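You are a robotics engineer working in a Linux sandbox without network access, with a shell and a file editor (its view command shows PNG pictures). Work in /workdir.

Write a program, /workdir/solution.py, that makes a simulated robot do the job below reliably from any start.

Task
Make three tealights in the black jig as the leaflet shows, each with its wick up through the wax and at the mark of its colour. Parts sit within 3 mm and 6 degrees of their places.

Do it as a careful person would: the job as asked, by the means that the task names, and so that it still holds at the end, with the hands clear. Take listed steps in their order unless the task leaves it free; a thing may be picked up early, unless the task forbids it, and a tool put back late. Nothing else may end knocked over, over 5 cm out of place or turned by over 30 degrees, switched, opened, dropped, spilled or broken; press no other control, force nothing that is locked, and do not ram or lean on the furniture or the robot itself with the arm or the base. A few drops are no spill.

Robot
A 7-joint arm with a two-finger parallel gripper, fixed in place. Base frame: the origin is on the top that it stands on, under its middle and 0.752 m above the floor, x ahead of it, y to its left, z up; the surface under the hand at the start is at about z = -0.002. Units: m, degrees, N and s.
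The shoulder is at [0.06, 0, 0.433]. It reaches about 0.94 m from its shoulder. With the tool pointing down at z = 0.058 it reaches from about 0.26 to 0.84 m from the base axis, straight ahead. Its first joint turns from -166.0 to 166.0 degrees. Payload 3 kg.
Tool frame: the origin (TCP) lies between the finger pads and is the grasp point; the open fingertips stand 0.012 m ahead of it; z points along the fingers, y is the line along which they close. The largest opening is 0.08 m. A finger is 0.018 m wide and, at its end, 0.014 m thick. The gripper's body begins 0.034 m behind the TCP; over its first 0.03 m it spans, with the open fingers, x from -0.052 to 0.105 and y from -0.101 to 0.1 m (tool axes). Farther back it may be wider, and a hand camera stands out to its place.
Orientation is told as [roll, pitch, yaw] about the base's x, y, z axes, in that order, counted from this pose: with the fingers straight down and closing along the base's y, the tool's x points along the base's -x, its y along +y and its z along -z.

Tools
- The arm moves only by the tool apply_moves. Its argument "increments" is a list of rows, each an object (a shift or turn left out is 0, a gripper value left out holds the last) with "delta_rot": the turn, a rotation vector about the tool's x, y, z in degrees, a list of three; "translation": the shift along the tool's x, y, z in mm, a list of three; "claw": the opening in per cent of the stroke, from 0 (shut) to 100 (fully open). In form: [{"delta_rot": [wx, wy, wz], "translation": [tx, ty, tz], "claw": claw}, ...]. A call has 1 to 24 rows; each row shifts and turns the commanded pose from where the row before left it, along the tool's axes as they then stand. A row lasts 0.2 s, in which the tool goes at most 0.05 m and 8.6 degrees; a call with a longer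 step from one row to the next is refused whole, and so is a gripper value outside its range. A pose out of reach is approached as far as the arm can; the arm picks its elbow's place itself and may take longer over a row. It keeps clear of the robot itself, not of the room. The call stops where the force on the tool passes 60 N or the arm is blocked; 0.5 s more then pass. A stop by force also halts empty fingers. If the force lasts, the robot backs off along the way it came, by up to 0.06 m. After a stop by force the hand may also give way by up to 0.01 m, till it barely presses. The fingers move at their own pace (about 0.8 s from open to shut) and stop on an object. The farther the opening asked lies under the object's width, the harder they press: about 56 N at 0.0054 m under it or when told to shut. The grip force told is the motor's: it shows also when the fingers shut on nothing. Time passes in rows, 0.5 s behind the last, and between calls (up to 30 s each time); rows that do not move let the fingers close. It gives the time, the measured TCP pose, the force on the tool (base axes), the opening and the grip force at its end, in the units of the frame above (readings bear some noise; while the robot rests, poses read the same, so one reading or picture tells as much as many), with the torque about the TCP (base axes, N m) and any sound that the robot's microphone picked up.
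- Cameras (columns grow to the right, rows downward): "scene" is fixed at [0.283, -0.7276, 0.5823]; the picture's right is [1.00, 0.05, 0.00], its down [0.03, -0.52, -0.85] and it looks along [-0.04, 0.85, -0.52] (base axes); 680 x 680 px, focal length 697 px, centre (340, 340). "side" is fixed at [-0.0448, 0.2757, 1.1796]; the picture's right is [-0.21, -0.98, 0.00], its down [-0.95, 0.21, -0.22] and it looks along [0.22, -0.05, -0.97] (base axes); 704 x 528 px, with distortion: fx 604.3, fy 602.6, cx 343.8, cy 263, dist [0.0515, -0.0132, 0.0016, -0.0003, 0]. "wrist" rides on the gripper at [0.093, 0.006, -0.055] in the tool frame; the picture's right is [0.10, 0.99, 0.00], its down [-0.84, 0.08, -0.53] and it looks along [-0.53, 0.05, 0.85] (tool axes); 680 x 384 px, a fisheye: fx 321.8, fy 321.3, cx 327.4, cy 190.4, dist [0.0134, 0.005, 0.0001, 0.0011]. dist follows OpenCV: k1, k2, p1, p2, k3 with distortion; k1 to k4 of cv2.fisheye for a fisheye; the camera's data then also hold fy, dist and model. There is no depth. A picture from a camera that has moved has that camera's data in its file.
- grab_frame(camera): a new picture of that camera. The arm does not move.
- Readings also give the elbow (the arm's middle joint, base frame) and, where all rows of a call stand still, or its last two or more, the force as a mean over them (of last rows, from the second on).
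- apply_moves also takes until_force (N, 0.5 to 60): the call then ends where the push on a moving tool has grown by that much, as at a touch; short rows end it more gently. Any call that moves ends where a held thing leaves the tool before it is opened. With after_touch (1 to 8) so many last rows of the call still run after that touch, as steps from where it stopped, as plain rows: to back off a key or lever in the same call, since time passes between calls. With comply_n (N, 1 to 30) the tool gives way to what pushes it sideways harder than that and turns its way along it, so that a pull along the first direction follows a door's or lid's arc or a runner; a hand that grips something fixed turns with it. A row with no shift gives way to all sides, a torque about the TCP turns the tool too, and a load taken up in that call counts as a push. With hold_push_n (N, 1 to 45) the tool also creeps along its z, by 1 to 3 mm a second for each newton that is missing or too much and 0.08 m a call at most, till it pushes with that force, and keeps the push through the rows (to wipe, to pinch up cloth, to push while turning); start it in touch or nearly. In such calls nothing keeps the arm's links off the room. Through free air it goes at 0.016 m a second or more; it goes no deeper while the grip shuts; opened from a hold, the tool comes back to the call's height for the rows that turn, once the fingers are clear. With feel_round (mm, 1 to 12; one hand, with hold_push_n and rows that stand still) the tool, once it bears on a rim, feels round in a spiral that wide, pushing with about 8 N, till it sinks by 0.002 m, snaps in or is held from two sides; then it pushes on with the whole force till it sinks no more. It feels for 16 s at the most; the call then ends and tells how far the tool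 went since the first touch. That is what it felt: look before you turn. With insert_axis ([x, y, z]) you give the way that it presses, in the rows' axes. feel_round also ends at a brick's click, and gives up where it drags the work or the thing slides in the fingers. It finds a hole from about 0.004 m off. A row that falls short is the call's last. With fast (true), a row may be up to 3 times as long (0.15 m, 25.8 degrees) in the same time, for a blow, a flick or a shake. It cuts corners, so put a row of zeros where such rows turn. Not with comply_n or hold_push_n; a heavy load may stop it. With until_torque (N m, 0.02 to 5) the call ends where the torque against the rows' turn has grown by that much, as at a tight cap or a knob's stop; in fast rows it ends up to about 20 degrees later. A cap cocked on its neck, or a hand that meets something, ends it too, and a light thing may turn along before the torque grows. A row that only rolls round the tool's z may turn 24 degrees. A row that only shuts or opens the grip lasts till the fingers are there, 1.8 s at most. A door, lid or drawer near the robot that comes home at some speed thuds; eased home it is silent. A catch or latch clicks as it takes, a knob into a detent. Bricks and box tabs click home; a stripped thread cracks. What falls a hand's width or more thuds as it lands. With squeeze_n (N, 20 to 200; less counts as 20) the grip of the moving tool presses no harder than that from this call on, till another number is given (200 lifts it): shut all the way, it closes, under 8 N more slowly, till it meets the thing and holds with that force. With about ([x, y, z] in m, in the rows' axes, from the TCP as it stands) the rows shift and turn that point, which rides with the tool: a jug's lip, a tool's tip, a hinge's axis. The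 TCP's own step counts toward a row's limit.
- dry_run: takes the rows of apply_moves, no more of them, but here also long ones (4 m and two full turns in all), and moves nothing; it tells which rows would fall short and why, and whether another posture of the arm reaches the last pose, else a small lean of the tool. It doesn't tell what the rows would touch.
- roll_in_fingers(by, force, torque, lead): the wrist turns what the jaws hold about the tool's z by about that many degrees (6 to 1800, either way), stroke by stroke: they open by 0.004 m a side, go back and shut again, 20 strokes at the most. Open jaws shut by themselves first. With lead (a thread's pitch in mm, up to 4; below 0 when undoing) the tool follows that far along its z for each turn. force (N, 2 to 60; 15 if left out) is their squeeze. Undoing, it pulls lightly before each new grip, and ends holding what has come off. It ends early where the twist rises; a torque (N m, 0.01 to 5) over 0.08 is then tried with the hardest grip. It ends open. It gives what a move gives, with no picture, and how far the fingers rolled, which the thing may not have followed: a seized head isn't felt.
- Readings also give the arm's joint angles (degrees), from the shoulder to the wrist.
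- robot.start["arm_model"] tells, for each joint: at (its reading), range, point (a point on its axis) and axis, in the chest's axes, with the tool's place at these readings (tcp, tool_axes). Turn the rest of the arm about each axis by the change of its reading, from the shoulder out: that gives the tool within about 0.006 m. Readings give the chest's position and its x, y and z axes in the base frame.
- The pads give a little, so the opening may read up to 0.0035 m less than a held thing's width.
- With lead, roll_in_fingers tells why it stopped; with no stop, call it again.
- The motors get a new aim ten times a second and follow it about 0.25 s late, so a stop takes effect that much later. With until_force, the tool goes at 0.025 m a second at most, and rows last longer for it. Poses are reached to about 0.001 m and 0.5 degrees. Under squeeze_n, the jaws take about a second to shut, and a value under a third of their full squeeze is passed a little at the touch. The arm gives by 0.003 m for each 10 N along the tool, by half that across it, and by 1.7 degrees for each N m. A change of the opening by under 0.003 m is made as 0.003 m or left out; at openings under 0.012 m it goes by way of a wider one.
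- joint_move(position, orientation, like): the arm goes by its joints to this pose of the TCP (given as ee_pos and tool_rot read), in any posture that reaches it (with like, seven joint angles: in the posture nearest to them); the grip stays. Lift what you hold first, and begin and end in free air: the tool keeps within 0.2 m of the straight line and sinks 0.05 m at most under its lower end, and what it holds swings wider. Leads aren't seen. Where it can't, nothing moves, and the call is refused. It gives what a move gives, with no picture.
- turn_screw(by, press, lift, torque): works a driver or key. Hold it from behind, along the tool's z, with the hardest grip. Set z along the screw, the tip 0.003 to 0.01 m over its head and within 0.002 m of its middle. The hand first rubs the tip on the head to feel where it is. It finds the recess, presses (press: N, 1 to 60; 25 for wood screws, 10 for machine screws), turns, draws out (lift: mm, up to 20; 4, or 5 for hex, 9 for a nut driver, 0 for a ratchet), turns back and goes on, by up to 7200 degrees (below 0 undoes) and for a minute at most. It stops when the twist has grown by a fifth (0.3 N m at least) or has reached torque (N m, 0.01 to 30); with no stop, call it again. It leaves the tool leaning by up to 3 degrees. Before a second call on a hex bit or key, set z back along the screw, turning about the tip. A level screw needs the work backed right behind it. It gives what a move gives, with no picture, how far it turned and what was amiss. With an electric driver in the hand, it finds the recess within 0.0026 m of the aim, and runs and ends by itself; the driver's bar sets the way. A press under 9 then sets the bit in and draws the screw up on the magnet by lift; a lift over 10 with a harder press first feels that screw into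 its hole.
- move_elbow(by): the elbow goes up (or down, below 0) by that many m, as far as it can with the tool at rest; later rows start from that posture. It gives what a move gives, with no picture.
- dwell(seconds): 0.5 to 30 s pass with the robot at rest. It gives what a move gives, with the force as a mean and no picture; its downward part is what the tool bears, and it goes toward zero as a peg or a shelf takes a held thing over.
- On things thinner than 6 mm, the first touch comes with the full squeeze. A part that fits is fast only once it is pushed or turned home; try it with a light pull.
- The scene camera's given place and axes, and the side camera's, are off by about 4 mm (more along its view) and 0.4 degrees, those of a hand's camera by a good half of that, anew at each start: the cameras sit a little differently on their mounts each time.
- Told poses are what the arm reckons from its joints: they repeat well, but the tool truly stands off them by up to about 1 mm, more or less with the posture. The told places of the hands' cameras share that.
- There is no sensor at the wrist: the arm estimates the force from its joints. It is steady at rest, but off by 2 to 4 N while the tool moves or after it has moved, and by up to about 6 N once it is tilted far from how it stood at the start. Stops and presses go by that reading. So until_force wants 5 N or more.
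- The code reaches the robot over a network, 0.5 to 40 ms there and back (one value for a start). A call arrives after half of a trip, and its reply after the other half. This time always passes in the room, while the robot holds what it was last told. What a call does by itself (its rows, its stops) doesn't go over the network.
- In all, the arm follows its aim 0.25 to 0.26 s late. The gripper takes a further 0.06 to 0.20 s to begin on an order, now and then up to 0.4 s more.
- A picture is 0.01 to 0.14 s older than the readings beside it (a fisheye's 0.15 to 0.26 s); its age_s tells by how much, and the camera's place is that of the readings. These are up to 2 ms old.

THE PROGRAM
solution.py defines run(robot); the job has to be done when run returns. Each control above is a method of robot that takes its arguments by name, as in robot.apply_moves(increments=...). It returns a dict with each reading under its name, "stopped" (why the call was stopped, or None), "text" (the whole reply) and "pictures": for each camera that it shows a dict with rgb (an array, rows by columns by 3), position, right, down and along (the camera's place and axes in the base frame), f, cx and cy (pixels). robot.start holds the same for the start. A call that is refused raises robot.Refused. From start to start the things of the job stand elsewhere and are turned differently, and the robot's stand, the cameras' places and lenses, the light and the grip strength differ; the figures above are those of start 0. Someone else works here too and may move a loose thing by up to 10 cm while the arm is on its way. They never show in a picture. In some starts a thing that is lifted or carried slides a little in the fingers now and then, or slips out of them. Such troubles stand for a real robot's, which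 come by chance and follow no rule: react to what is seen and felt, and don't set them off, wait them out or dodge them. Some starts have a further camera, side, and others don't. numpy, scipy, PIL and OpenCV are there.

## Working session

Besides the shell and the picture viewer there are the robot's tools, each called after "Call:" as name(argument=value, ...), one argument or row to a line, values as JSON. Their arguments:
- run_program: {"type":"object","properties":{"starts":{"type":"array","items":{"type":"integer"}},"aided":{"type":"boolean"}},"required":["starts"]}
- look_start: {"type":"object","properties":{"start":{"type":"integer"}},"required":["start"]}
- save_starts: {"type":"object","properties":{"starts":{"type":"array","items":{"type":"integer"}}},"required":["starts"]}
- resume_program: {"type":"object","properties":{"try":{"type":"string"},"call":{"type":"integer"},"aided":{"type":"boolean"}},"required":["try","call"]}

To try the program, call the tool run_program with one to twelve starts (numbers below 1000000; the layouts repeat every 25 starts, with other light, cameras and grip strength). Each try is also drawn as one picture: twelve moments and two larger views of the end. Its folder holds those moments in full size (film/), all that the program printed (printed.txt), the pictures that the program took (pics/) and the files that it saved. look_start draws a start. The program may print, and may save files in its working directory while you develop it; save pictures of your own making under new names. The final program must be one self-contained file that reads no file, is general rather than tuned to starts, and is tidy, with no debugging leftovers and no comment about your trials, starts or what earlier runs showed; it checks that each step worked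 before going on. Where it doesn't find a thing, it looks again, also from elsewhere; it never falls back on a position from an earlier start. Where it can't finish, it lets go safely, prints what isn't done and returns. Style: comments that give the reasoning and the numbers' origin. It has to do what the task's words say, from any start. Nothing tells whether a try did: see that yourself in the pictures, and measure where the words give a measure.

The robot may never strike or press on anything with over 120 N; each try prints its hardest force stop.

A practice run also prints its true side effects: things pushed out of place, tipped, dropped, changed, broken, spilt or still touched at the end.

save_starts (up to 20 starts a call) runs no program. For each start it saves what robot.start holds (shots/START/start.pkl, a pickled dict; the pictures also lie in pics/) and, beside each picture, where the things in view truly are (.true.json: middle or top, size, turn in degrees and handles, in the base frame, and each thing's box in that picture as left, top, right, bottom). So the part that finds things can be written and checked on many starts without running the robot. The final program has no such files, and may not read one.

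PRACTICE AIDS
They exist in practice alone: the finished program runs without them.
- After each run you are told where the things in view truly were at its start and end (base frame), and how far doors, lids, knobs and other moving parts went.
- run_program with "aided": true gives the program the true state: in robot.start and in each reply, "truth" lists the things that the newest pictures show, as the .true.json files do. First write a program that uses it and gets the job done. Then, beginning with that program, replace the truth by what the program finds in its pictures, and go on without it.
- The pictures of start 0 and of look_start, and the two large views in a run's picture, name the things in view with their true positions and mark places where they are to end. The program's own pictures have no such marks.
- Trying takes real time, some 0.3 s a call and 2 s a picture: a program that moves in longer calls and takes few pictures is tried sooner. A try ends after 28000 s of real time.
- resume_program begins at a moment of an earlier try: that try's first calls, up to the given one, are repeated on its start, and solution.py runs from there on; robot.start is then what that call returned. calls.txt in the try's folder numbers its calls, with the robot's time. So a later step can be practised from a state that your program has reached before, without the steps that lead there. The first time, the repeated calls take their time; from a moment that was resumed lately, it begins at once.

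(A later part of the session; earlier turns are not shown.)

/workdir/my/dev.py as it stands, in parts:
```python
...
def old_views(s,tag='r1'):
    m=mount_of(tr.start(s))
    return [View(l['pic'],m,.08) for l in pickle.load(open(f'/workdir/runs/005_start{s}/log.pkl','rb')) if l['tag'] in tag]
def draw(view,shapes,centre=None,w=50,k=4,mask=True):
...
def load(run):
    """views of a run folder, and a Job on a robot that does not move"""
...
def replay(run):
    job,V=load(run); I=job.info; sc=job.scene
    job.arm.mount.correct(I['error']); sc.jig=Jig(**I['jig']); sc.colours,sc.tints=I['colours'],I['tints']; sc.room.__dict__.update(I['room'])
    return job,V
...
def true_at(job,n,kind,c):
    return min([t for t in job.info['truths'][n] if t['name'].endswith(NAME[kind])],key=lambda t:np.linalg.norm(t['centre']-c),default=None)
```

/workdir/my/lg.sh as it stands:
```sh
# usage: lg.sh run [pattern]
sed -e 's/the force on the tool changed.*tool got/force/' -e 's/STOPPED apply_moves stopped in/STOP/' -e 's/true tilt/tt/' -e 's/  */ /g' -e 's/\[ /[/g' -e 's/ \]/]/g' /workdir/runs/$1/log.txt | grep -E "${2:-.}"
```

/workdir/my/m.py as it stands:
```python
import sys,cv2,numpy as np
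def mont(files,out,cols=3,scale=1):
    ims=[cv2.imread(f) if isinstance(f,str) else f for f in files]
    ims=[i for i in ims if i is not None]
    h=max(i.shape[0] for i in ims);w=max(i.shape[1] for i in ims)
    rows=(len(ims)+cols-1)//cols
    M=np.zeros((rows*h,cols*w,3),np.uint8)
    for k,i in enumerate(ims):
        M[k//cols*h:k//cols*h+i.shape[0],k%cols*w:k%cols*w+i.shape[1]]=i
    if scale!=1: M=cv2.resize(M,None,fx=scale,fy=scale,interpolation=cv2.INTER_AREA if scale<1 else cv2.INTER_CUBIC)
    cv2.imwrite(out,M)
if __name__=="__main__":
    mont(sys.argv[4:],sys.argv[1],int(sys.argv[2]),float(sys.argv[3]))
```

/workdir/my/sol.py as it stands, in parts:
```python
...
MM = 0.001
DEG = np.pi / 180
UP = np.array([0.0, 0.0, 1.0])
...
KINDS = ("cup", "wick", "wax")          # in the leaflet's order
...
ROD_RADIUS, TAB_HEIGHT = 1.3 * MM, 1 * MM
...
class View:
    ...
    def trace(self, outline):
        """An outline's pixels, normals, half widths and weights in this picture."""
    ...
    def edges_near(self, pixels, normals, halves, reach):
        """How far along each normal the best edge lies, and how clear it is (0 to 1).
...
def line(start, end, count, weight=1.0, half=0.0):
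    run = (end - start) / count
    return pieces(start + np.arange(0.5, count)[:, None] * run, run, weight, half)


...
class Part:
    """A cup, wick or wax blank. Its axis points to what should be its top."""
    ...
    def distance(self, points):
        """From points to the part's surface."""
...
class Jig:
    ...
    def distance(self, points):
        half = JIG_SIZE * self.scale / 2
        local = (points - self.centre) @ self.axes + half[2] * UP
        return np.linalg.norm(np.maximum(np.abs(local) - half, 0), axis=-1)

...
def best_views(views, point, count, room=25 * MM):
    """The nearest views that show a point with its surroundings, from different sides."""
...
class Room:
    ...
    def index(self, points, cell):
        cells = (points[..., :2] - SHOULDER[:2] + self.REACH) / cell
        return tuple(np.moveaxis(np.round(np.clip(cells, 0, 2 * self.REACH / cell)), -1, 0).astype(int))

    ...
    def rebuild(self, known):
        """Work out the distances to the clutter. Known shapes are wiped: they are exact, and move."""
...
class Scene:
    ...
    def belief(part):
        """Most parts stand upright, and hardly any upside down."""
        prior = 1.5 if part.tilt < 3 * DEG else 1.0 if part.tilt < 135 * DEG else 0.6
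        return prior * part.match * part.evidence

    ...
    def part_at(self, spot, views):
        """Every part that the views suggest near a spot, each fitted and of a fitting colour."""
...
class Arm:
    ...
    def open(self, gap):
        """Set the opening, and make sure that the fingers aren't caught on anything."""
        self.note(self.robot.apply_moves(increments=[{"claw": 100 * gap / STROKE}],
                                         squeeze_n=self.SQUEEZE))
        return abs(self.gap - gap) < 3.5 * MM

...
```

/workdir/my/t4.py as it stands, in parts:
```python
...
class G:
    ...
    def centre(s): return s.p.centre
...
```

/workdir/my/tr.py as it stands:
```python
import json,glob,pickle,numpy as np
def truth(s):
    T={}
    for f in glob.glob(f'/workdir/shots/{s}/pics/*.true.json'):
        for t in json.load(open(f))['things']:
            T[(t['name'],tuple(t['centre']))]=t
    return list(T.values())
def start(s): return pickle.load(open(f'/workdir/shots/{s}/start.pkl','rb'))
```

Call:
run_program(
  starts=[14,15,17,18,19,22,23,24],
  aided=true,
)

```text
start 14: the program ran to its end; ended at 1161 s after 804 calls; force stops 0; side effects: none; picture: runs/017_start14/film.png
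truly, at the start (base frame, m): wicking jig middle [0.258, 0.126, 0.007], turned 154.0 degrees; steel candle cup middle [0.264, 0.36, 0.017], turned -9.0 degrees; waxed wick middle [0.188, 0.371, 0.014], turned -87.0 degrees; red wax blank middle [0.434, 0.5, 0.016], turned -55.0 degrees; steel candle cup middle [0.171, -0.204, 0.017], turned -97.0 degrees; waxed wick middle [0.382, 0.436, 0.026], turned 127.0 degrees; yellow wax blank middle [0.26, -0.097, 0.016], turned -17.0 degrees; steel candle cup middle [0.338, -0.213, 0.017], turned -49.0 degrees; waxed wick middle [0.416, 0.309, 0.026], turned -142.0 degrees; green wax blank middle [0.339, 0.463, 0.016], turned -2.0 degrees; cup and wick board middle [0.34, 0.406, -0.001], turned -91.0 degrees; mould half middle [0.627, 0.356, 0.044], turned 46.0 degrees; mould half middle [0.068, 0.554, 0.044], turned 61.0 degrees; yellow t-shirt middle [0.58, 0.133, 0.039], its own corners (two of the hem, then the upper outer ends) [[0.487, 0.186, -0.005], [0.516, 0.165, -0.005], [0.479, 0.105, 0.024], [0.482, 0.119, -0.003]], the middle of its top edge [0.635, 0.105, 0.072], 12% lying open
truly, at the end (base frame, m): wicking jig middle [0.257, 0.126, 0.007], turned 155.0 degrees; steel candle cup middle [0.187, 0.15, 0.022], turned -174.0 degrees; waxed wick middle [0.255, 0.119, 0.032], turned -116.0 degrees; red wax blank middle [0.434, 0.5, 0.016], turned -55.0 degrees; steel candle cup middle [0.32, 0.087, 0.022], turned -67.0 degrees; waxed wick middle [0.382, 0.436, 0.026], turned 127.0 degrees; yellow wax blank middle [0.26, -0.097, 0.016], turned -17.0 degrees; steel candle cup middle [0.254, 0.119, 0.022], turned 56.0 degrees; waxed wick middle [0.321, 0.087, 0.032], turned 128.0 degrees; green wax blank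 middle [0.339, 0.463, 0.016], turned -2.0 degrees; tealight leaflet middle [0.53, -0.292, 0.126], turned -98.0 degrees; wax blank board middle [0.268, -0.21, -0.001], turned -107.0 degrees
Pocket 3: the wick wasn't found.
CRASH ^^^^
  File "solution.py", line 1776, in call
    if _S['calls']>800: raise RuntimeError('dev abort calls')
                        ^^^^^^^^^^^^^^^^^^^^^^^^^^^^^^^^^^^^^
RuntimeError: dev abort calls

start 15: the program ran to its end; ended at 850 s after 572 calls; force stops 0; side effects: none; picture: runs/017_start15/film.png
truly, at the start (base frame, m): wicking jig middle [0.33, 0.473, 0.009], turned -178.0 degrees; steel candle cup middle [0.239, 0.106, 0.019], turned 101.0 degrees; waxed wick middle [0.199, 0.574, 0.027], turned 90.0 degrees; red wax blank middle [0.34, 0.228, 0.018], turned 112.0 degrees; steel candle cup middle [0.275, 0.585, 0.019], turned 172.0 degrees; waxed wick middle [0.29, 0.781, 0.027], turned 99.0 degrees; yellow wax blank middle [0.298, 0.264, 0.018], turned 123.0 degrees; steel candle cup middle [0.365, 0.555, 0.019], turned 100.0 degrees; waxed wick middle [0.433, 0.613, 0.027], turned -33.0 degrees; green wax blank middle [0.192, 0.779, 0.018], turned 123.0 degrees; cup and wick board middle [0.306, 0.684, 0.003], turned -91.0 degrees; yellow t-shirt middle [0.578, 0.475, 0.043], its own corners (two of the hem, then the upper outer ends) [[0.48, 0.517, -0.001], [0.511, 0.499, -0.001], [0.481, 0.435, 0.028], [0.482, 0.449, 0.001]], the middle of its top edge [0.636, 0.453, 0.076], 12% lying open; wax blank board middle [0.299, 0.156, 0.003], turned -94.0 degrees
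truly, at the end (base frame, m): wicking jig middle [0.328, 0.474, 0.009], turned -178.0 degrees; steel candle cup middle [0.395, 0.469, 0.023], turned -125.0 degrees; waxed wick middle [0.262, 0.465, 0.032], turned -49.0 degrees; red wax blank middle [0.395, 0.469, 0.024], turned 52.0 degrees; steel candle cup middle [0.262, 0.465, 0.023], turned 53.0 degrees; waxed wick middle [0.329, 0.467, 0.032], turned 84.0 degrees; yellow wax blank middle [0.329, 0.466, 0.024], turned -102.0 degrees; steel candle cup middle [0.328, 0.466, 0.023], turned -140.0 degrees; waxed wick middle [0.394, 0.469, 0.032], turned -168.0 degrees; green wax blank middle [0.262, 0.465, 0.024], turned 87.0 degrees; wax blank board middle [0.299, 0.156, 0.003], turned -94.0 degrees
Pocket 3: the wick slipped out of the fingers.
Pocket 1: the wax has been moved.
Pocket 3: the wax slipped out of the fingers.
All three tealights are made.

start 17: the program ran to its end; ended at 571 s after 436 calls; force stops 0; side effects: none; picture: runs/017_start17/film.png
truly, at the start (base frame, m): wicking jig middle [0.26, 0.33, 0.007], turned 3.0 degrees; steel candle cup middle [0.18, 0.71, 0.018], turned -50.0 degrees; waxed wick middle [0.115, 0.549, 0.014], turned -88.0 degrees; red wax blank middle [0.384, 0.583, 0.016], turned -16.0 degrees; steel candle cup middle [0.365, 0.71, 0.018], turned 127.0 degrees; waxed wick middle [0.25, 0.665, 0.025], turned -166.0 degrees; yellow wax blank middle [0.365, 0.054, 0.016], turned -11.0 degrees; steel candle cup middle [0.244, 0.175, 0.018], turned -175.0 degrees; waxed wick middle [0.274, 0.592, 0.025], turned 9.0 degrees; green wax blank middle [0.274, 0.01, 0.016], turned -12.0 degrees; tealight leaflet middle [0.569, 0.023, 0.128],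 turned -88.0 degrees; yellow t-shirt middle [0.549, 0.426, 0.041], its own corners (two of the hem, then the upper outer ends) [[0.449, 0.462, -0.003], [0.481, 0.446, -0.003], [0.454, 0.381, 0.026], [0.455, 0.394, -0.001]], the middle of its top edge [0.608, 0.408, 0.074], 12% lying open; wax blank board middle [0.303, 0.069, 0.001], turned -87.0 degrees
truly, at the end (base frame, m): wicking jig middle [0.26, 0.33, 0.007], turned 3.0 degrees; steel candle cup middle [0.326, 0.341, 0.021], turned -50.0 degrees; waxed wick middle [0.327, 0.341, 0.03], turned -120.0 degrees; red wax blank middle [0.194, 0.334, 0.022], turned -45.0 degrees; steel candle cup middle [0.193, 0.334, 0.021], turned 33.0 degrees; waxed wick middle [0.194, 0.333, 0.03], turned 164.0 degrees; yellow wax blank middle [0.26, 0.337, 0.022], turned -26.0 degrees; steel candle cup middle [0.259, 0.337, 0.021], turned -144.0 degrees; waxed wick middle [0.259, 0.338, 0.03], turned -19.0 degrees; green wax blank middle [0.326, 0.341, 0.022], turned 56.0 degrees; wax blank board middle [0.303, 0.069, 0.001], turned -87.0 degrees; yellow t-shirt middle [0.549, 0.426, 0.041], its own corners (two of the hem, then the upper outer ends) [[0.449, 0.462, -0.003], [0.481, 0.446, -0.003], [0.454, 0.381, 0.026], [0.455, 0.394, -0.001]], the middle of its top edge [0.608, 0.408, 0.074], 12% lying open
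Pocket 3: the wax slipped out of the fingers.
All three tealights are made.

start 18: the program ran to its end; ended at 551 s after 423 calls; force stops 0; side effects: none; picture: runs/017_start18/film.png
truly, at the start (base frame, m): wicking jig middle [0.289, 0.388, 0.009], turned -31.0 degrees; steel candle cup middle [0.328, 0.083, 0.02], turned -48.0 degrees; waxed wick middle [0.126, 0.539, 0.016], turned 153.0 degrees; red wax blank middle [0.226, 0.178, 0.018], turned 161.0 degrees; steel candle cup middle [0.236, 0.598, 0.02], turned 119.0 degrees; waxed wick middle [0.265, 0.636, 0.027], turned 69.0 degrees; yellow wax blank middle [0.282, 0.753, 0.018], turned -31.0 degrees; steel candle cup middle [0.428, 0.566, 0.02], turned -90.0 degrees; waxed wick middle [0.358, 0.586, 0.027], turned -167.0 degrees; green wax blank middle [0.279, -0.042, 0.018], turned 75.0 degrees; cup and wick board middle [0.301, 0.636, 0.002], turned -90.0 degrees
truly, at the end (base frame, m): wicking jig middle [0.289, 0.387, 0.009], turned -31.0 degrees; steel candle cup middle [0.234, 0.429, 0.023], turned 42.0 degrees; waxed wick middle [0.351, 0.359, 0.032], turned 25.0 degrees; red wax blank middle [0.234, 0.429, 0.024], turned -155.0 degrees; steel candle cup middle [0.293, 0.394, 0.023], turned 119.0 degrees; waxed wick middle [0.234, 0.429, 0.032], turned -156.0 degrees; yellow wax blank middle [0.293, 0.394, 0.024], turned 135.0 degrees; steel candle cup middle [0.351, 0.359, 0.023], turned -166.0 degrees; waxed wick middle [0.293, 0.394, 0.032], turned -167.0 degrees; green wax blank middle [0.351, 0.359, 0.024], turned 109.0 degrees
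All three tealights are made.

start 19: the program ran to its end; ended at 432 s after 330 calls; force stops 0; side effects: none; picture: runs/017_start19/film.png
truly, at the start (base frame, m): wicking jig middle [0.496, 0.156, 0.005], turned -36.0 degrees; steel candle cup middle [0.573, 0.473, 0.004], turned 168.0 degrees; waxed wick middle [0.278, 0.015, 0.023], turned 83.0 degrees; red wax blank middle [0.69, 0.451, 0.014], turned -135.0 degrees; steel candle cup middle [0.723, 0.204, 0.015], turned 59.0 degrees; waxed wick middle [0.394, -0.012, 0.023], turned -129.0 degrees; yellow wax blank middle [0.755, 0.35, 0.014], turned -175.0 degrees; steel candle cup middle [0.432, -0.04, 0.015], turned -36.0 degrees; waxed wick middle [0.756, 0.234, 0.023], turned 72.0 degrees; green wax blank middle [0.663, 0.31, 0.014], turned -63.0 degrees; tealight leaflet middle [0.509, -0.299, 0.125], turned -131.0 degrees; cup and wick board middle [0.333, -0.033, -0.002], turned -131.0 degrees; yellow t-shirt middle [0.757, -0.007, 0.039], its own corners (two of the hem, then the upper outer ends) [[0.71, 0.088, -0.006], [0.722, 0.055, -0.006], [0.657, 0.026, 0.023], [0.667, 0.036, -0.003]], the middle of its top edge [0.787, -0.061, 0.071], 12% lying open
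truly, at the end (base frame, m): wicking jig middle [0.496, 0.155, 0.005], turned -36.0 degrees; steel candle cup middle [0.555, 0.122, 0.019], turned 138.0 degrees; waxed wick middle [0.446, 0.201, 0.028], turned 159.0 degrees; red wax blank middle [0.69, 0.451, 0.014], turned -135.0 degrees; steel candle cup middle [0.5, 0.162, 0.019], turned 179.0 degrees; waxed wick middle [0.501, 0.162, 0.028], turned -99.0 degrees; yellow wax blank middle [0.755, 0.35, 0.014], turned -175.0 degrees; steel candle cup middle [0.446, 0.201, 0.019], turned 83.0 degrees; waxed wick middle [0.756, 0.234, 0.023], turned 72.0 degrees; green wax blank middle [0.663, 0.31, 0.014], turned -63.0 degrees; tealight leaflet middle [0.509, -0.299, 0.125], turned -131.0 degrees; cup and wick board middle [0.333, -0.033, -0.002], turned -131.0 degrees; yellow t-shirt middle [0.757, -0.007, 0.039], its own corners (two of the hem, then the upper outer ends) [[0.71, 0.088, -0.006], [0.722, 0.055, -0.006], [0.657, 0.026, 0.023], [0.667, 0.036, -0.003]], the middle of its top edge [0.787, -0.061, 0.071], 12% lying open
Pocket 3: there is no room to grip the wick.
Pocket 3: there is no room to grip the wick.
Pocket 3: there is no room to grip the wick.
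Pocket 3: there is no room to grip the wick.
Pocket 3: there is no room to grip the wick.
CRASH nce(slot)
    ~~~~~~~~~~~~^^^^^^
  File "solution.py", line 1786, in _a
    if _tries[k]>5: raise RuntimeError('dev abort')
                    ^^^^^^^^^^^^^^^^^^^^^^^^^^^^^^^
RuntimeError: dev abort

start 22: the program ran to its end; ended at 561 s after 426 calls; force stops 0; side effects: none; picture: runs/017_start22/film.png
truly, at the start (base frame, m): wicking jig middle [0.344, 0.22, 0.011], turned -147.0 degrees; steel candle cup middle [0.452, 0.362, 0.021], turned 68.0 degrees; waxed wick middle [0.208, 0.458, 0.018], turned -42.0 degrees; red wax blank middle [0.313, 0.372, 0.02], turned 150.0 degrees; steel candle cup middle [0.366, -0.063, 0.021], turned -63.0 degrees; waxed wick middle [0.404, 0.541, 0.029], turned -9.0 degrees; yellow wax blank middle [0.492, 0.575, 0.02], turned -86.0 degrees; steel candle cup middle [0.261, -0.078, 0.021], turned 117.0 degrees; waxed wick middle [0.443, 0.507, 0.029], turned 9.0 degrees; green wax blank middle [0.273, 0.012, 0.02], turned -17.0 degrees; cup and wick board middle [0.394, 0.469, 0.005], turned -91.0 degrees
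truly, at the end (base frame, m): wicking jig middle [0.344, 0.219, 0.011], turned -147.0 degrees; steel candle cup middle [0.293, 0.178, 0.024], turned 39.0 degrees; waxed wick middle [0.293, 0.178, 0.033], turned 94.0 degrees; red wax blank middle [0.402, 0.248, 0.025], turned 149.0 degrees; steel candle cup middle [0.348, 0.213, 0.024], turned 145.0 degrees; waxed wick middle [0.347, 0.214, 0.033], turned -99.0 degrees; yellow wax blank middle [0.348, 0.214, 0.025], turned 31.0 degrees; steel candle cup middle [0.402, 0.248, 0.024], turned 147.0 degrees; waxed wick middle [0.402, 0.248, 0.033], turned 40.0 degrees; green wax blank middle [0.293, 0.178, 0.025], turned 43.0 degrees; yellow t-shirt middle [0.619, 0.217, 0.045], its own corners (two of the hem, then the upper outer ends) [[0.527, 0.27, 0.001], [0.556, 0.248, 0.001], [0.518, 0.189, 0.03], [0.521, 0.202, 0.003]], the middle of its top edge [0.674, 0.189, 0.078], 12% lying open; cup and wick board middle [0.394, 0.469, 0.005], turned -91.0 degrees
All three tealights are made.

start 23: the program ran to its end; ended at 604 s after 433 calls; force stops 0; side effects: none; picture: runs/017_start23/film.png
truly, at the start (base frame, m): wicking jig middle [0.322, -0.108, 0.009], turned 118.0 degrees; steel candle cup middle [0.174, -0.249, 0.019], turned 8.0 degrees; waxed wick middle [0.32, 0.173, 0.027], turned -84.0 degrees; red wax blank middle [0.552, 0.204, 0.018], turned 165.0 degrees; steel candle cup middle [0.028, -0.331, 0.019], turned 96.0 degrees; waxed wick middle [0.431, 0.176, 0.027], turned 175.0 degrees; yellow wax blank middle [0.438, 0.27, 0.018], turned -91.0 degrees; steel candle cup middle [0.573, 0.151, 0.019], turned -152.0 degrees; waxed wick middle [0.548, -0.01, 0.016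], turned -24.0 degrees; green wax blank middle [0.059, -0.215, 0.018], turned -110.0 degrees; yellow t-shirt middle [0.527, -0.232, 0.043], its own corners (two of the hem, then the upper outer ends) [[0.48, -0.137, -0.001], [0.492, -0.171, -0.001], [0.427, -0.199, 0.028], [0.437, -0.189, 0.001]], the middle of its top edge [0.557, -0.287, 0.076], 12% lying open; cup and wick board middle [0.461, 0.146, 0.003], turned -129.0 degrees
truly, at the end (base frame, m): wicking jig middle [0.321, -0.108, 0.009], turned 118.0 degrees; steel candle cup middle [0.315, -0.112, 0.023], turned 68.0 degrees; waxed wick middle [0.344, -0.17, 0.032], turned 96.0 degrees; red wax blank middle [0.345, -0.169, 0.024], turned 75.0 degrees; steel candle cup middle [0.284, -0.053, 0.023], turned 172.0 degrees; waxed wick middle [0.314, -0.113, 0.032], turned -47.0 degrees; yellow wax blank middle [0.315, -0.112, 0.024], turned 43.0 degrees; steel candle cup middle [0.345, -0.17, 0.023], turned 14.0 degrees; waxed wick middle [0.284, -0.053, 0.032], turned -54.0 degrees; green wax blank middle [0.283, -0.053, 0.024], turned -36.0 degrees; yellow t-shirt middle [0.527, -0.232, 0.043], its own corners (two of the hem, then the upper outer ends) [[0.48, -0.137, -0.001], [0.492, -0.171, -0.001], [0.427, -0.199, 0.028], [0.437, -0.189, 0.001]], the middle of its top edge [0.557, -0.287, 0.076], 12% lying open
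All three tealights are made.

start 24: the program ran to its end; ended at 587 s after 441 calls; force stops 0; side effects: none; picture: runs/017_start24/film.png
truly, at the start (base frame, m): wicking jig middle [0.328, 0.423, 0.011], turned -20.0 degrees; steel candle cup middle [0.22, 0.595, 0.01], turned -131.0 degrees; waxed wick middle [0.297, 0.601, 0.029], turned 77.0 degrees; red wax blank middle [0.424, 0.181, 0.02], turned 104.0 degrees; steel candle cup middle [0.341, 0.064, 0.021], turned -49.0 degrees; waxed wick middle [0.445, 0.634, 0.029], turned 107.0 degrees; yellow wax blank middle [0.514, 0.595, 0.02], turned 13.0 degrees; steel candle cup middle [0.401, 0.635, 0.021], turned 167.0 degrees; waxed wick middle [0.524, 0.54, 0.029], turned 89.0 degrees; green wax blank middle [0.198, 0.237, 0.02], turned 150.0 degrees; tealight leaflet middle [0.576, 0.071, 0.13], turned -98.0 degrees; yellow t-shirt middle [0.637, 0.411, 0.043], its own corners (two of the hem, then the upper outer ends) [[0.546, 0.465, -0.001], [0.574, 0.443, -0.001], [0.536, 0.384, 0.028], [0.539, 0.397, 0.002]], the middle of its top edge [0.693, 0.383, 0.076], 12% lying open; wax blank board middle [0.308, 0.105, 0.003], turned -99.0 degrees
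truly, at the end (base frame, m): wicking jig middle [0.329, 0.422, 0.011], turned -20.0 degrees; steel candle cup middle [0.398, 0.406, 0.025], turned 110.0 degrees; waxed wick middle [0.266, 0.454, 0.035], turned 48.0 degrees; red wax blank middle [0.266, 0.454, 0.026], turned -151.0 degrees; steel candle cup middle [0.265, 0.454, 0.025], turned 58.0 degrees; waxed wick middle [0.332, 0.43, 0.035], turned 33.0 degrees; yellow wax blank middle [0.332, 0.43, 0.026], turned -77.0 degrees; steel candle cup middle [0.332, 0.43, 0.025], turned 81.0 degrees; waxed wick middle [0.398, 0.406, 0.035], turned 133.0 degrees; green wax blank middle [0.398, 0.405, 0.026], turned -75.0 degrees; wax blank board middle [0.308, 0.105, 0.003], turned -99.0 degrees
Pocket 3: the wick slipped out of the fingers.
All three tealights are made.
```

```bash
cd /workdir/my && sh lg.sh 017_start14 'wick|update|TROUBLE' | grep -vE 'held|inhand|check' | awk '/update/{u=$0;next} {if(u)print u; u=""; print}' | grep -E '38[0-9]\.[0-9]* 43[0-9]|TROUBLE|advance' | cut -c1-140 | head -20; sh lg.sh 017_start14 'update' | cut -c1-80 | head -40 | tail -34;  sh lg.sh 017_start19 'wick' | tail -8 | cut -c1-140; cat rooms.py; python3 rooms.py 017_start14 017_start19
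```

```text
[210 p73] == advance wick 0
[245 p84] == advance wick 1
[279 p95] == advance wick 2
[758 p224] TROUBLE the wick wasn't found
[758 p224] == advance wick 2
[289 p98] update [-60.4 688.4 4.1] 0.14 [96, 97, 98]
[301 p101] update [437.9 -347.9 16.] 0.14 [99, 100, 101]
[310 p104] update [361.9 -359.8 3.5] 0.14 [102, 103, 104]
[322 p107] update [-59.9 676.8 15.2] 0.14 [105, 106, 107]
[338 p110] update [439.3 -348.4 14.7] 0.14 [108, 109, 110]
[355 p113] update [-43. 689.3 18.4] 0.14 [111, 112, 113]
[368 p116] update [478.3 96. -2.9] 0.14 [114, 115, 116]
[379 p119] update [403.6 -464. 1.4] 0.14 [117, 118, 119]
[386 p122] update [456.5 -372. 17.8] 0.14 [120, 121, 122]
[393 p125] update [456.5 -372. 17.8] 0.25 [123, 124, 125]
[406 p128] update [454. -375.8 16.2] 0.14 [126, 127, 128]
[413 p131] update [454. -375.8 16.2] 0.25 [129, 130, 131]
[427 p134] update [453.9 -375.5 14.1] 0.14 [132, 133, 134]
[433 p137] update [363.1 -359. 1.4] 0.14 [135, 136, 137]
[448 p140] update [439.1 -346.8 15.1] 0.14 [138, 139, 140]
[464 p143] update [409.8 -474.8 -7.] 0.14 [141, 142, 143]
[473 p146] update [362.3 -359.4 4.] 0.14 [144, 145, 146]
[488 p149] update [456.1 -375.1 18.6] 0.14 [147, 148, 149]
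[497 p152] update [456.1 -375.1 18.6] 0.25 [150, 151, 152]
[511 p155] update [453.9 -376.1 17.] 0.14 [153, 154, 155]
[518 p158] update [453.9 -376.1 17.] 0.25 [156, 157, 158]
[532 p161] update [453.3 -375.4 14.1] 0.14 [159, 160, 161]
[539 p164] update [363.5 -359.5 -0.4] 0.14 [162, 163, 164]
[549 p167] update [438. -347.2 16.2] 0.14 [165, 166, 167]
[560 p170] update [438.2 -347.1 18.8] 0.14 [168, 169, 170]
[571 p173] update [438.6 -347.6 18.3] 0.14 [171, 172, 173]
[582 p176] update [438.4 -347.5 18.9] 0.14 [174, 175, 176]
[593 p179] update [438.7 -347.2 17.9] 0.14 [177, 178, 179]
[604 p182] update [438.4 -347.6 18.2] 0.14 [180, 181, 182]
[615 p185] update [439. -347.8 18.2] 0.14 [183, 184, 185]
[626 p188] update [438.5 -347.8 19.1] 0.14 [186, 187, 188]
[637 p191] update [439.2 -347.5 17.4] 0.14 [189, 190, 191]
[648 p194] update [437.9 -347.4 17.4] 0.14 [192, 193, 194]
[659 p197] update [439.6 -346.9 18.2] 0.14 [195, 196, 197]
[320 p123] b9 wick [542.7 70. 16.] tilt 92.2 m0.46 ev19 ERR [41.7 -92. -12.] tt 0
[320 p123] b7 wick [562.1 -91.5 -6.5] tilt 91.1 m0.31 ev24 ERR [61.1 -253.5 -34.5] tt 0
[330 p126] b28 wick [401.3 -294.5 16.8] tilt 29.8 m0.61 ev46 ERR [-99.7 -456.5 -11.2] tt 0
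[330 p126] b25 wick [489.5 -192.1 16.9] tilt 29.2 m0.55 ev46 ERR [-11.5 -354.1 -11.1] tt 0
[330 p126] b9 wick [330.8 -408.8 14.9] tilt 112.4 m0.38 ev24 ERR [-170.2 -570.8 -13.1] tt 0
[330 p126] b6 wick [311.3 -377.9 -1.3] tilt 106.7 m0.20 ev31 ERR [-189.7 -539.9 -29.3] tt 0
[330 p126] TROUBLE there is no room to grip the wick
[330 p126] == advance wick 2
from dev import *
ims=[]
for run in sys.argv[1:]:
    job,V=replay(run); room=job.scene.room
    T={}
    for tt in job.info['truths'][:70]:
        for t in tt: T.setdefault((t['name'],round(t['centre'][0]*30),round(t['centre'][1]*30)),t)
    class S: pass
    sh=[]
    for t in T.values():
        s=S(); s.centre=np.array(t['centre']); sh.append(s)
        if 'half' in t['name']:
            i,j=room.index(s.centre,room.CELL); w=room.tops[i-4:i+5,j-4:j+5]; print(run,t['centre'],t['foot_top_z'],w.max(),(w>room.table+.035).sum(),(w>.08).sum())
    im=room_image(room,sh); ys,xs=np.nonzero(room.on_table[::-1,::-1]); im=im[ys.min():ys.max(),xs.min():xs.max()]
    o=np.zeros((520,560,3),np.uint8); o[:im.shape[0],:im.shape[1]]=im[:520,:560]; ims.append(o)
while len(ims)%2: ims.append(o*0)
cv2.imwrite('a.png',cv2.resize(np.vstack([np.hstack(ims[i:i+2]) for i in range(0,len(ims),2)]),None,fx=.8,fy=.8,interpolation=cv2.INTER_AREA))
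017_start14 [0.068, 0.554, 0.044] [-0.007, 0.094] 0.11 33 25
017_start14 [0.627, 0.356, 0.044] [-0.007, 0.094] 0.11 46 28
017_start19 [0.434, 0.591, 0.042] [-0.007, 0.091] 0.1 24 22
```

View /workdir/my/a.png

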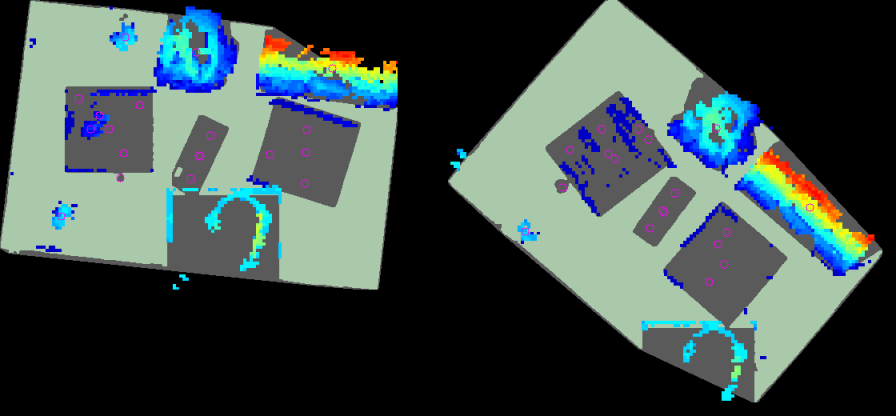

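```bash
cd /workdir/my && for r in 017_start14 017_start19; do sh lg.sh $r | head -17 | cut -c1-120; done; sh lg.sh 017_start19 'update|wick \[7' | cut -c1-110 | tail -24
```

```text
[72 p32] jig [257.5 126.6 18.8] 1.0516946118682782 0.8588566327875099 [-2.2 -3.6 -2.7 3.5 -0.8 3.1] 10
[91 p40] update [60. 0. 0.] 0.9 [30, 31, 32]
[91 p40] b112 yellow wax [259.4 -98.3 12.4] tilt 0.0 m0.82 ev92 ERR [-0.6 -1.3 -3.6] tt 0
[91 p40] b94 cup [169.6 -204.7 14.4] tilt 0.0 m0.69 ev91 ERR [-1.4 -0.7 -2.6] tt 0
[91 p40] b92 cup [338.3 -210.5 18.8] tilt 0.0 m0.69 ev89 ERR [0.3 2.5 1.8] tt 0
[91 p40] b92 red wax [432.2 501.5 12.7] tilt 0.0 m0.77 ev80 ERR [-1.8 1.5 -3.3] tt 0
[91 p40] b79 wick [415.7 308.8 25.3] tilt 1.3 m0.86 ev61 ERR [-0.3 -0.2 -0.7] tt 0
[91 p40] b66 cup [264.2 359.5 16.8] tilt 0.0 m0.66 ev67 ERR [0.2 -0.5 -0.2] tt 0
[91 p40] b29 wick [187.4 372.2 12.1] tilt 0.0 m0.59 ev33 ERR [-0.6 1.2 -1.9] tt 0
[91 p40] b18 wick [-60.4 688.4 4.1] tilt 72.1 m0.56 ev32 ERR [-248.4 317.4 -9.9] tt 0
[91 p40] b15 cup [270. 687.2 17.] tilt 60.8 m0.52 ev29 ERR [6. 327.2 -0.] tt 0
[91 p40] b8 cup [344.7 -339.5 18.] tilt 61.3 m0.40 ev21 ERR [6.7 -126.5 1.] tt 0
[91 p40] b8 green wax [0.7 747.7 14.7] tilt 57.9 m0.39 ev22 ERR [-338.3 284.7 -1.3] tt 0
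[91 p40] b8 wick [478.3 96. -2.9] tilt 96.7 m0.43 ev19 ERR [62.3 -213. -28.9] tt 0
[91 p40] b8 cup [-62.3 627.4 12.7] tilt 96.1 m0.39 ev20 ERR [-326.3 267.4 -4.3] tt 0
[91 p40] b8 wick [403.6 -464. 1.4] tilt 108.5 m0.23 ev34 ERR [-12.4 -773. -24.6] tt 0
[91 p40] == advance cup 0
[69 p32] jig [495.8 155.1 16.6] 0.9603731946924212 0.92000335734157 [0.9 -1.3 -0.5 -4.2 -1. 5.6] 10
[84 p39] update [60. 0. 0.] 0.9 [30, 31, 32]
[84 p39] b130 red wax [689.9 450.7 12.8] tilt 0.0 m0.91 ev95 ERR [-0.1 -0.3 -1.2] tt 0
[84 p39] b127 green wax [663.5 310.3 11.3] tilt 0.0 m0.90 ev94 ERR [0.5 0.3 -2.7] tt 0
[84 p39] b109 yellow wax [755. 349.6 13.2] tilt 0.0 m0.85 ev86 ERR [-0. -0.4 -0.8] tt 0
[84 p39] b99 cup [431.3 -39.9 15.1] tilt 0.0 m0.78 ev84 ERR [-0.7 0.1 0.1] tt 0
[84 p39] b72 cup [723.4 203.7 15.1] tilt 0.0 m0.70 ev69 ERR [0.4 -0.3 0.1] tt 0
[84 p39] b68 wick [392.7 -12. 22.6] tilt 0.0 m0.85 ev53 ERR [-1.3 0. -0.4] tt 0
[84 p39] b64 cup [573.8 472.7 3.3] tilt 0.0 m0.67 ev64 ERR [0.8 -0.3 -0.7] tt 0
[84 p39] b55 wick [277.9 14.6 23.8] tilt 0.0 m0.84 ev44 ERR [-0.1 -0.4 0.8] tt 0
[84 p39] b30 wick [757.3 233.9 22.5] tilt 0.0 m0.60 ev33 ERR [1.3 -0.1 -0.5] tt 0
[84 p39] b28 wick [487.2 -194.4 13.] tilt 25.0 m0.59 ev48 ERR [93.2 -182.4 -10.] tt 0
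[84 p39] b22 cup [689.1 492.1 14.8] tilt 51.1 m0.62 ev36 ERR [116.1 19.1 10.8] tt 0
[84 p39] b16 wick [403.6 -320.5 14.5] tilt 91.4 m0.55 ev29 ERR [9.6 -308.5 -8.5] tt 0
[84 p39] b15 wick [651.8 18.7 -1.] tilt 105.3 m0.53 ev29 ERR [-104.2 -215.3 -24.] tt 0
[84 p39] b14 wick [308. -378.2 14.5] tilt 79.1 m0.39 ev36 ERR [-86. -366.2 -8.5] tt 0
[84 p39] == advance cup 0
[84 p39] update [60. 0. 0.] 0.9 [30, 31, 32]
[84 p39] b30 wick [757.3 233.9 22.5] tilt 0.0 m0.60 ev33 ERR [1.3 -0.1 -0.5] tt 0
[90 p42] update [431.3 -39.9 15.1] 0.14 [40, 41, 42]
[122 p53] update [723.4 203.7 15.1] 0.14 [51, 52, 53]
[155 p64] update [573.8 472.7 3.3] 0.14 [62, 63, 64]
[189 p75] update [277.9 14.6 23.8] 0.14 [73, 74, 75]
[221 p86] update [393.8 -11.7 22.5] 0.14 [84, 85, 86]
[255 p97] update [487.4 -192.7 13.8] 0.14 [95, 96, 97]
[265 p101] update [487.4 -192.7 13.8] 0.25 [99, 100, 101]
[274 p104] update [365.2 -215.4 1.9] 0.14 [102, 103, 104]
[280 p107] update [399.7 -293.9 17.] 0.14 [105, 106, 107]
[287 p110] update [401.1 -294.7 16.4] 0.14 [108, 109, 110]
[294 p113] update [401. -294.8 16.3] 0.14 [111, 112, 113]
[301 p116] update [400.8 -294.8 16.8] 0.14 [114, 115, 116]
[310 p119] update [489.6 -192.7 15.7] 0.14 [117, 118, 119]
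[320 p123] update [489.6 -192.7 15.7] 0.25 [121, 122, 123]
[330 p126] update [401.1 -294.5 17.1] 0.14 [124, 125, 126]
```

```bash
cd /workdir/my && cat > t15.py <<'E'
from dev import *
ims=[]
def row(run,ns,c,shapes=()):
    job,V=replay(run); c=np.array(c)
    S=best_views([V[n] for n in ns],c,3)
    sc=job.scene; sc.room.rebuild([sc.jig])
    P=sorted(sc.part_at(np.array([*c[:2],sc.room.table+.02]),S),key=sc.belief,reverse=True)
    print(run,[v.number for v in S],[(p.kind,round(sc.belief(p)*1e3)) for p in P],sc.room.distance(np.array([c,c+.06*UP])))
    return [cv2.resize(draw(v,P[:1],c,45,4,False),(220,220),interpolation=cv2.INTER_AREA) for v in S]
ims.append(np.hstack(row('017_start14',range(41),[.382,.436,.026])+row('017_start19',range(40),[.756,.234,.023])))
ims.append(np.hstack(row('017_start19',[51,52,53],[.756,.234,.023])+row('017_start19',[124,125,126],[.401,-.294,.017])))
w=max(i.shape[1] for i in ims)
cv2.imwrite('a.png',np.vstack([np.pad(i,((0,0),(0,w-i.shape[1]),(0,0))) for i in ims]))
E
python3 t15.py
```

```text
017_start14 [36, 37, 31] [('wick', 20), ('wick', 8), ('wick', 8)] [-0.001  0.006]
017_start19 [29, 25, 36] [('cup', 71), ('wick', 31), ('cup', 6)] [0.104 0.109]
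017_start19 [53, 51, 52] [('wick', 41)] [0.104 0.109]
017_start19 [125, 126, 124] [('wick', 27), ('wick', 27), ('wick', 8)] [0.014 0.015]
```

View /workdir/my/a.png

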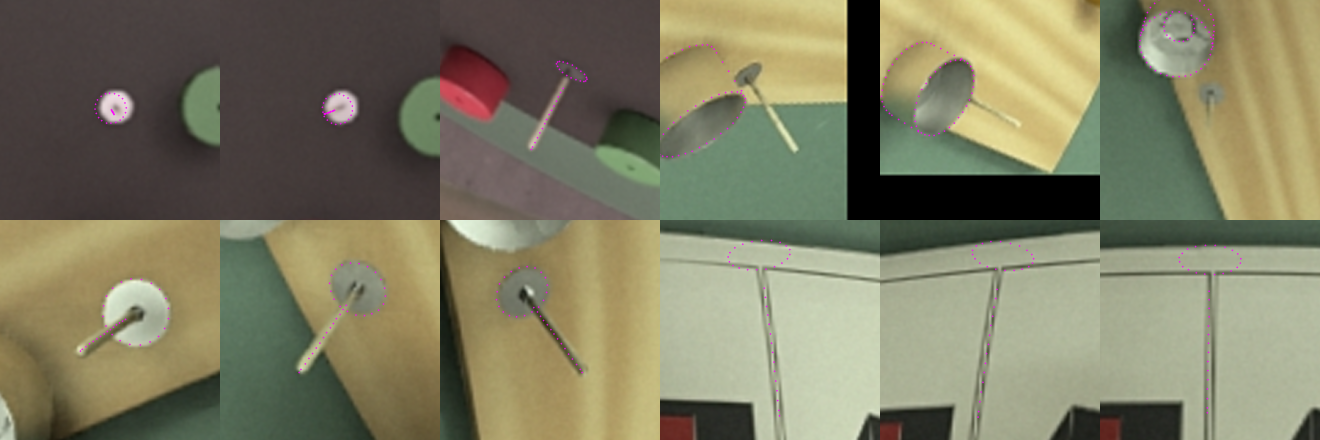

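```bash
cd /workdir/my && cat > t16.py <<'E'
from dev import *
np.set_printoptions(precision=2)
def runs_on(part,views):
    beyond=line(part.top+3*MM*part.axis,part.top+15*MM*part.axis,6,1.0,ROD_RADIUS*part.scale); f=w=0
    for v in views:
        px,n,h,wt=v.trace(beyond); o,c=v.edges_near(px,n,h,2); f+=(wt*c).sum(); w+=wt.sum()
    return f/(w+1)
D=[]
for run in sorted(os.listdir('/workdir/runs')):
    if run[:3] not in('011','012','013','014','017'): continue
    job,V=replay(run); sc=job.scene; sc.room.rebuild([sc.jig]); first=job.info['rec'][0][1]; cache={}
    for t,n,d in job.info['rec']:
        if not t.startswith('    b') or n==first: continue
        p=Part(**d); b=sc.belief(p)
        if b<.012: continue
        T=[x for k in (n,n-1,n-2) if (x:=true_at(job,k,p.kind,p.centre))]
        real=min([np.linalg.norm(x['centre']-p.centre) for x in T]+[1])<.008
        ro=0
        if p.kind=='wick':
            if n not in cache: cache={n:V[n-2:n+1]}
            ro=runs_on(p,cache[n])
        D.append((run,n,p.kind,real,p.tilt/DEG,b*1e3,p.match,ro,sc.room.distance(p.centre[None])[0]*1e3,p.centre))
pickle.dump(D,open('det.pkl','wb'))
for k in KINDS:
  for real in (1,0):
    for up in (1,0):
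        S=np.array([d[5:9] for d in D if d[2]==k and d[3]==real and (d[4]<3)==up])
        if len(S): print(k,'real' if real else 'false','up' if up else 'tilted',len(S),'b',np.percentile(S[:,0],[0,5,50,90,100]).round(),'m',np.percentile(S[:,1],[0,5,50,90,100]),'ro',np.percentile(S[:,2],[0,10,50,90,98,100]),'room',np.percentile(S[:,3],[0,50,90]).round())
E
timeout 570 python3 t16.py
```

```text
cup real up 128 b [ 16.  36.  78. 109. 126.] m [0.41 0.49 0.67 0.77 0.79] ro [0. 0. 0. 0. 0. 0.] room [ 47. 146. 226.]
cup real tilted 5 b [51. 52. 58. 61. 62.] m [0.71 0.71 0.73 0.75 0.76] ro [0. 0. 0. 0. 0. 0.] room [ 35.  36. 114.]
cup false up 7 b [38. 38. 41. 48. 52.] m [0.54 0.54 0.56 0.59 0.6 ] ro [0. 0. 0. 0. 0. 0.] room [151. 159. 206.]
cup false tilted 66 b [12. 12. 14. 27. 35.] m [0.43 0.46 0.53 0.6  0.64] ro [0. 0. 0. 0. 0. 0.] room [ -1. 110. 202.]
wick real up 178 b [20. 41. 57. 71. 93.] m [0.49 0.7  0.81 0.86 0.92] ro [0.   0.   0.01 0.04 0.08 0.11] room [ 32. 171. 253.]
wick real tilted 9 b [33. 35. 42. 52. 53.] m [0.62 0.64 0.75 0.83 0.83] ro [0.   0.   0.01 0.02 0.02 0.02] room [114. 115. 187.]
wick false tilted 91 b [12. 12. 16. 27. 43.] m [0.3  0.32 0.47 0.6  0.76] ro [0.   0.52 0.87 0.93 0.95 0.95] room [-1.  1. 79.]
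wax real up 200 b [ 46.  86. 113. 129. 147.] m [0.56 0.75 0.84 0.89 0.92] ro [0. 0. 0. 0. 0. 0.] room [ 37. 132. 214.]
wax real tilted 22 b [49. 49. 61. 69. 70.] m [0.72 0.72 0.79 0.83 0.84] ro [0. 0. 0. 0. 0. 0.] room [ 70. 113. 114.]
wax false up 2 b [14. 14. 14. 14. 14.] m [0.39 0.39 0.39 0.4  0.4 ] ro [0. 0. 0. 0. 0. 0.] room [-1. -1. -1.]
wax false tilted 3 b [12. 12. 13. 17. 18.] m [0.43 0.43 0.44 0.48 0.5 ] ro [0. 0. 0. 0. 0. 0.] room [-1. 23. 24.]
```

```bash
cd /workdir/my && python3 - <<'E'
from dev import *
D=pickle.load(open('det.pkl','rb')); ims=[]
S=[d for d in D if not d[3] and d[7]<.3 and d[5]>(18 if d[2]!='wick' else 12)]+[d for d in D if d[3] and d[5]<36 and d[2]=='cup']
seen=set()
for d in S:
    key=(d[0].split('_')[1],round(d[9][0]*20),round(d[9][1]*20),d[3])
    if key in seen: continue
    seen.add(key)
    job,V=replay(d[0]); p=[Part(**x) for t,n,x in job.info['rec'] if n==d[1] and np.allclose(x['centre'],d[9])][0]
    vs=best_views(V[d[1]-2:d[1]+1],p.centre,3,.01)
    if not vs: continue
    im=cv2.resize(draw(vs[0],[p],p.centre,60,4,False),(180,180),interpolation=cv2.INTER_AREA); cv2.putText(im,f"{d[0][:3]}_{d[0][9:]} p{d[1]} {'R' if d[3] else 'F'} b{d[5]:.0f} t{d[4]:.0f}",(2,12),0,.38,(0,255,255)); ims.append(im)
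while len(ims)%7: ims.append(ims[0]*0)
cv2.imwrite('a.png',np.vstack([np.hstack(ims[i:i+7]) for i in range(0,len(ims),7)]))
E
```

```text
(no output)
```

View /workdir/my/a.png

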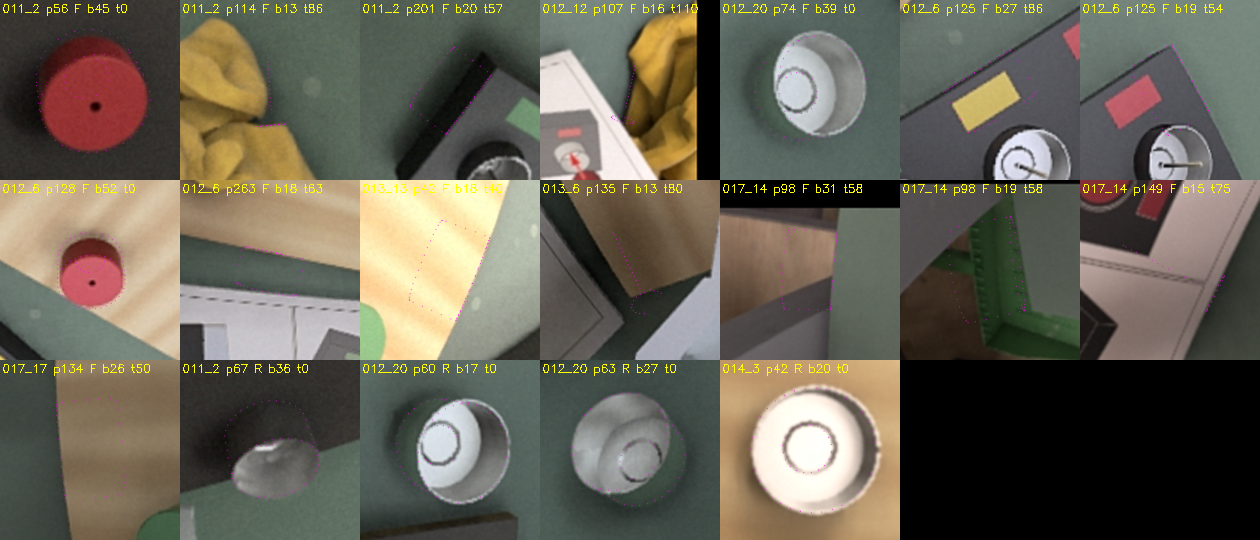

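```bash
cd /workdir/my && sh lg.sh 014_start3 'p4[2-9]\]' | grep -E 'update|cup' | cut -c1-120 | head -16; python3 - <<'E'
from dev import *
job,V=replay('017_start14'); room=job.scene.room
i,j=room.index(np.array([.36,.45,0]),room.CELL); print((room.tops[i-6:i+7,j-6:j+7]*100).round().astype(int))
job,V=replay('014_start3'); ims=[]
P=[Part(**x) for t,n,x in job.info['rec'] if n==42 and t.startswith('   ')]
cv2.imwrite('a.png',np.hstack([cv2.resize(draw(V[n],P,np.array([.309,-.1,.02]),130,3,False),(430,430),interpolation=cv2.INTER_AREA) for n in (40,41,42)]))
E
```

```text
[94 p42] update [280.2 -16.6 18.7] 0.14 [40, 41, 42]
[94 p42] b20 cup [237.2 -69. 19.8] tilt 0.0 m0.46 ev30 ERR [-0.8 0. -0.2] tt 0
[103 p46] update [280.2 -16.6 18.7] 0.25 [44, 45, 46]
[103 p46] b48 cup [308.5 -140.1 19.4] tilt 0.0 m0.56 ev56 ERR [-0.5 -2.1 -0.6] tt 0
[103 p46] b43 cup [235.9 -69.5 19.6] tilt 0.0 m0.48 ev59 ERR [-2.1 -0.5 -0.4] tt 0
[103 p46] b37 cup [317.8 -70.8 19.7] tilt 0.0 m0.44 ev56 ERR [-1.2 -0.8 -0.3] tt 0
[103 p46] b6 cup [422.9 -254.2 28.9] tilt 31.3 m0.35 ev18 ERR [113.9 -116.2 8.9] tt 0
[103 p46] b6 cup [495.4 -88. 16.7] tilt 35.5 m0.35 ev18 ERR [176.4 -18. -3.3] tt 0
[112 p49] update [308.5 -140.1 19.4] 0.14 [47, 48, 49]
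[112 p49] b55 cup [317.5 -69.6 19.5] tilt 0.0 m0.63 ev59 ERR [-1.5 0.4 -0.5] tt 0
[112 p49] b55 cup [308.5 -138.7 19.6] tilt 0.0 m0.55 ev66 ERR [-0.5 -0.7 -0.4] tt 0
[112 p49] grip cup [308.5 -138.7 19.6] tilt 0.0 m0.55 ev66 ERR [-0.5 -0.7 -0.4] tt 0
[[0 0 0 0 0 0 0 0 0 0 0 0 0]
 [0 0 0 0 0 0 0 1 2 1 0 0 0]
 [0 0 0 0 0 6 5 4 4 4 2 1 0]
 [0 0 0 0 5 4 3 3 4 4 3 1 0]
 [0 0 0 0 0 4 6 5 5 4 2 0 0]
 [0 0 0 0 5 5 6 4 4 4 0 0 0]
 [0 0 0 3 3 0 3 4 3 2 0 0 0]
 [0 0 7 6 6 4 1 0 0 0 0 0 0]
 [0 0 7 6 4 5 4 0 0 0 0 0 0]
 [0 0 0 1 1 3 3 0 0 0 0 0 0]
 [0 0 0 0 0 0 0 0 0 0 0 0 0]
 [0 0 0 0 0 0 0 2 0 0 0 0 0]
 [0 0 0 0 0 0 3 0 0 0 0 0 0]]
```

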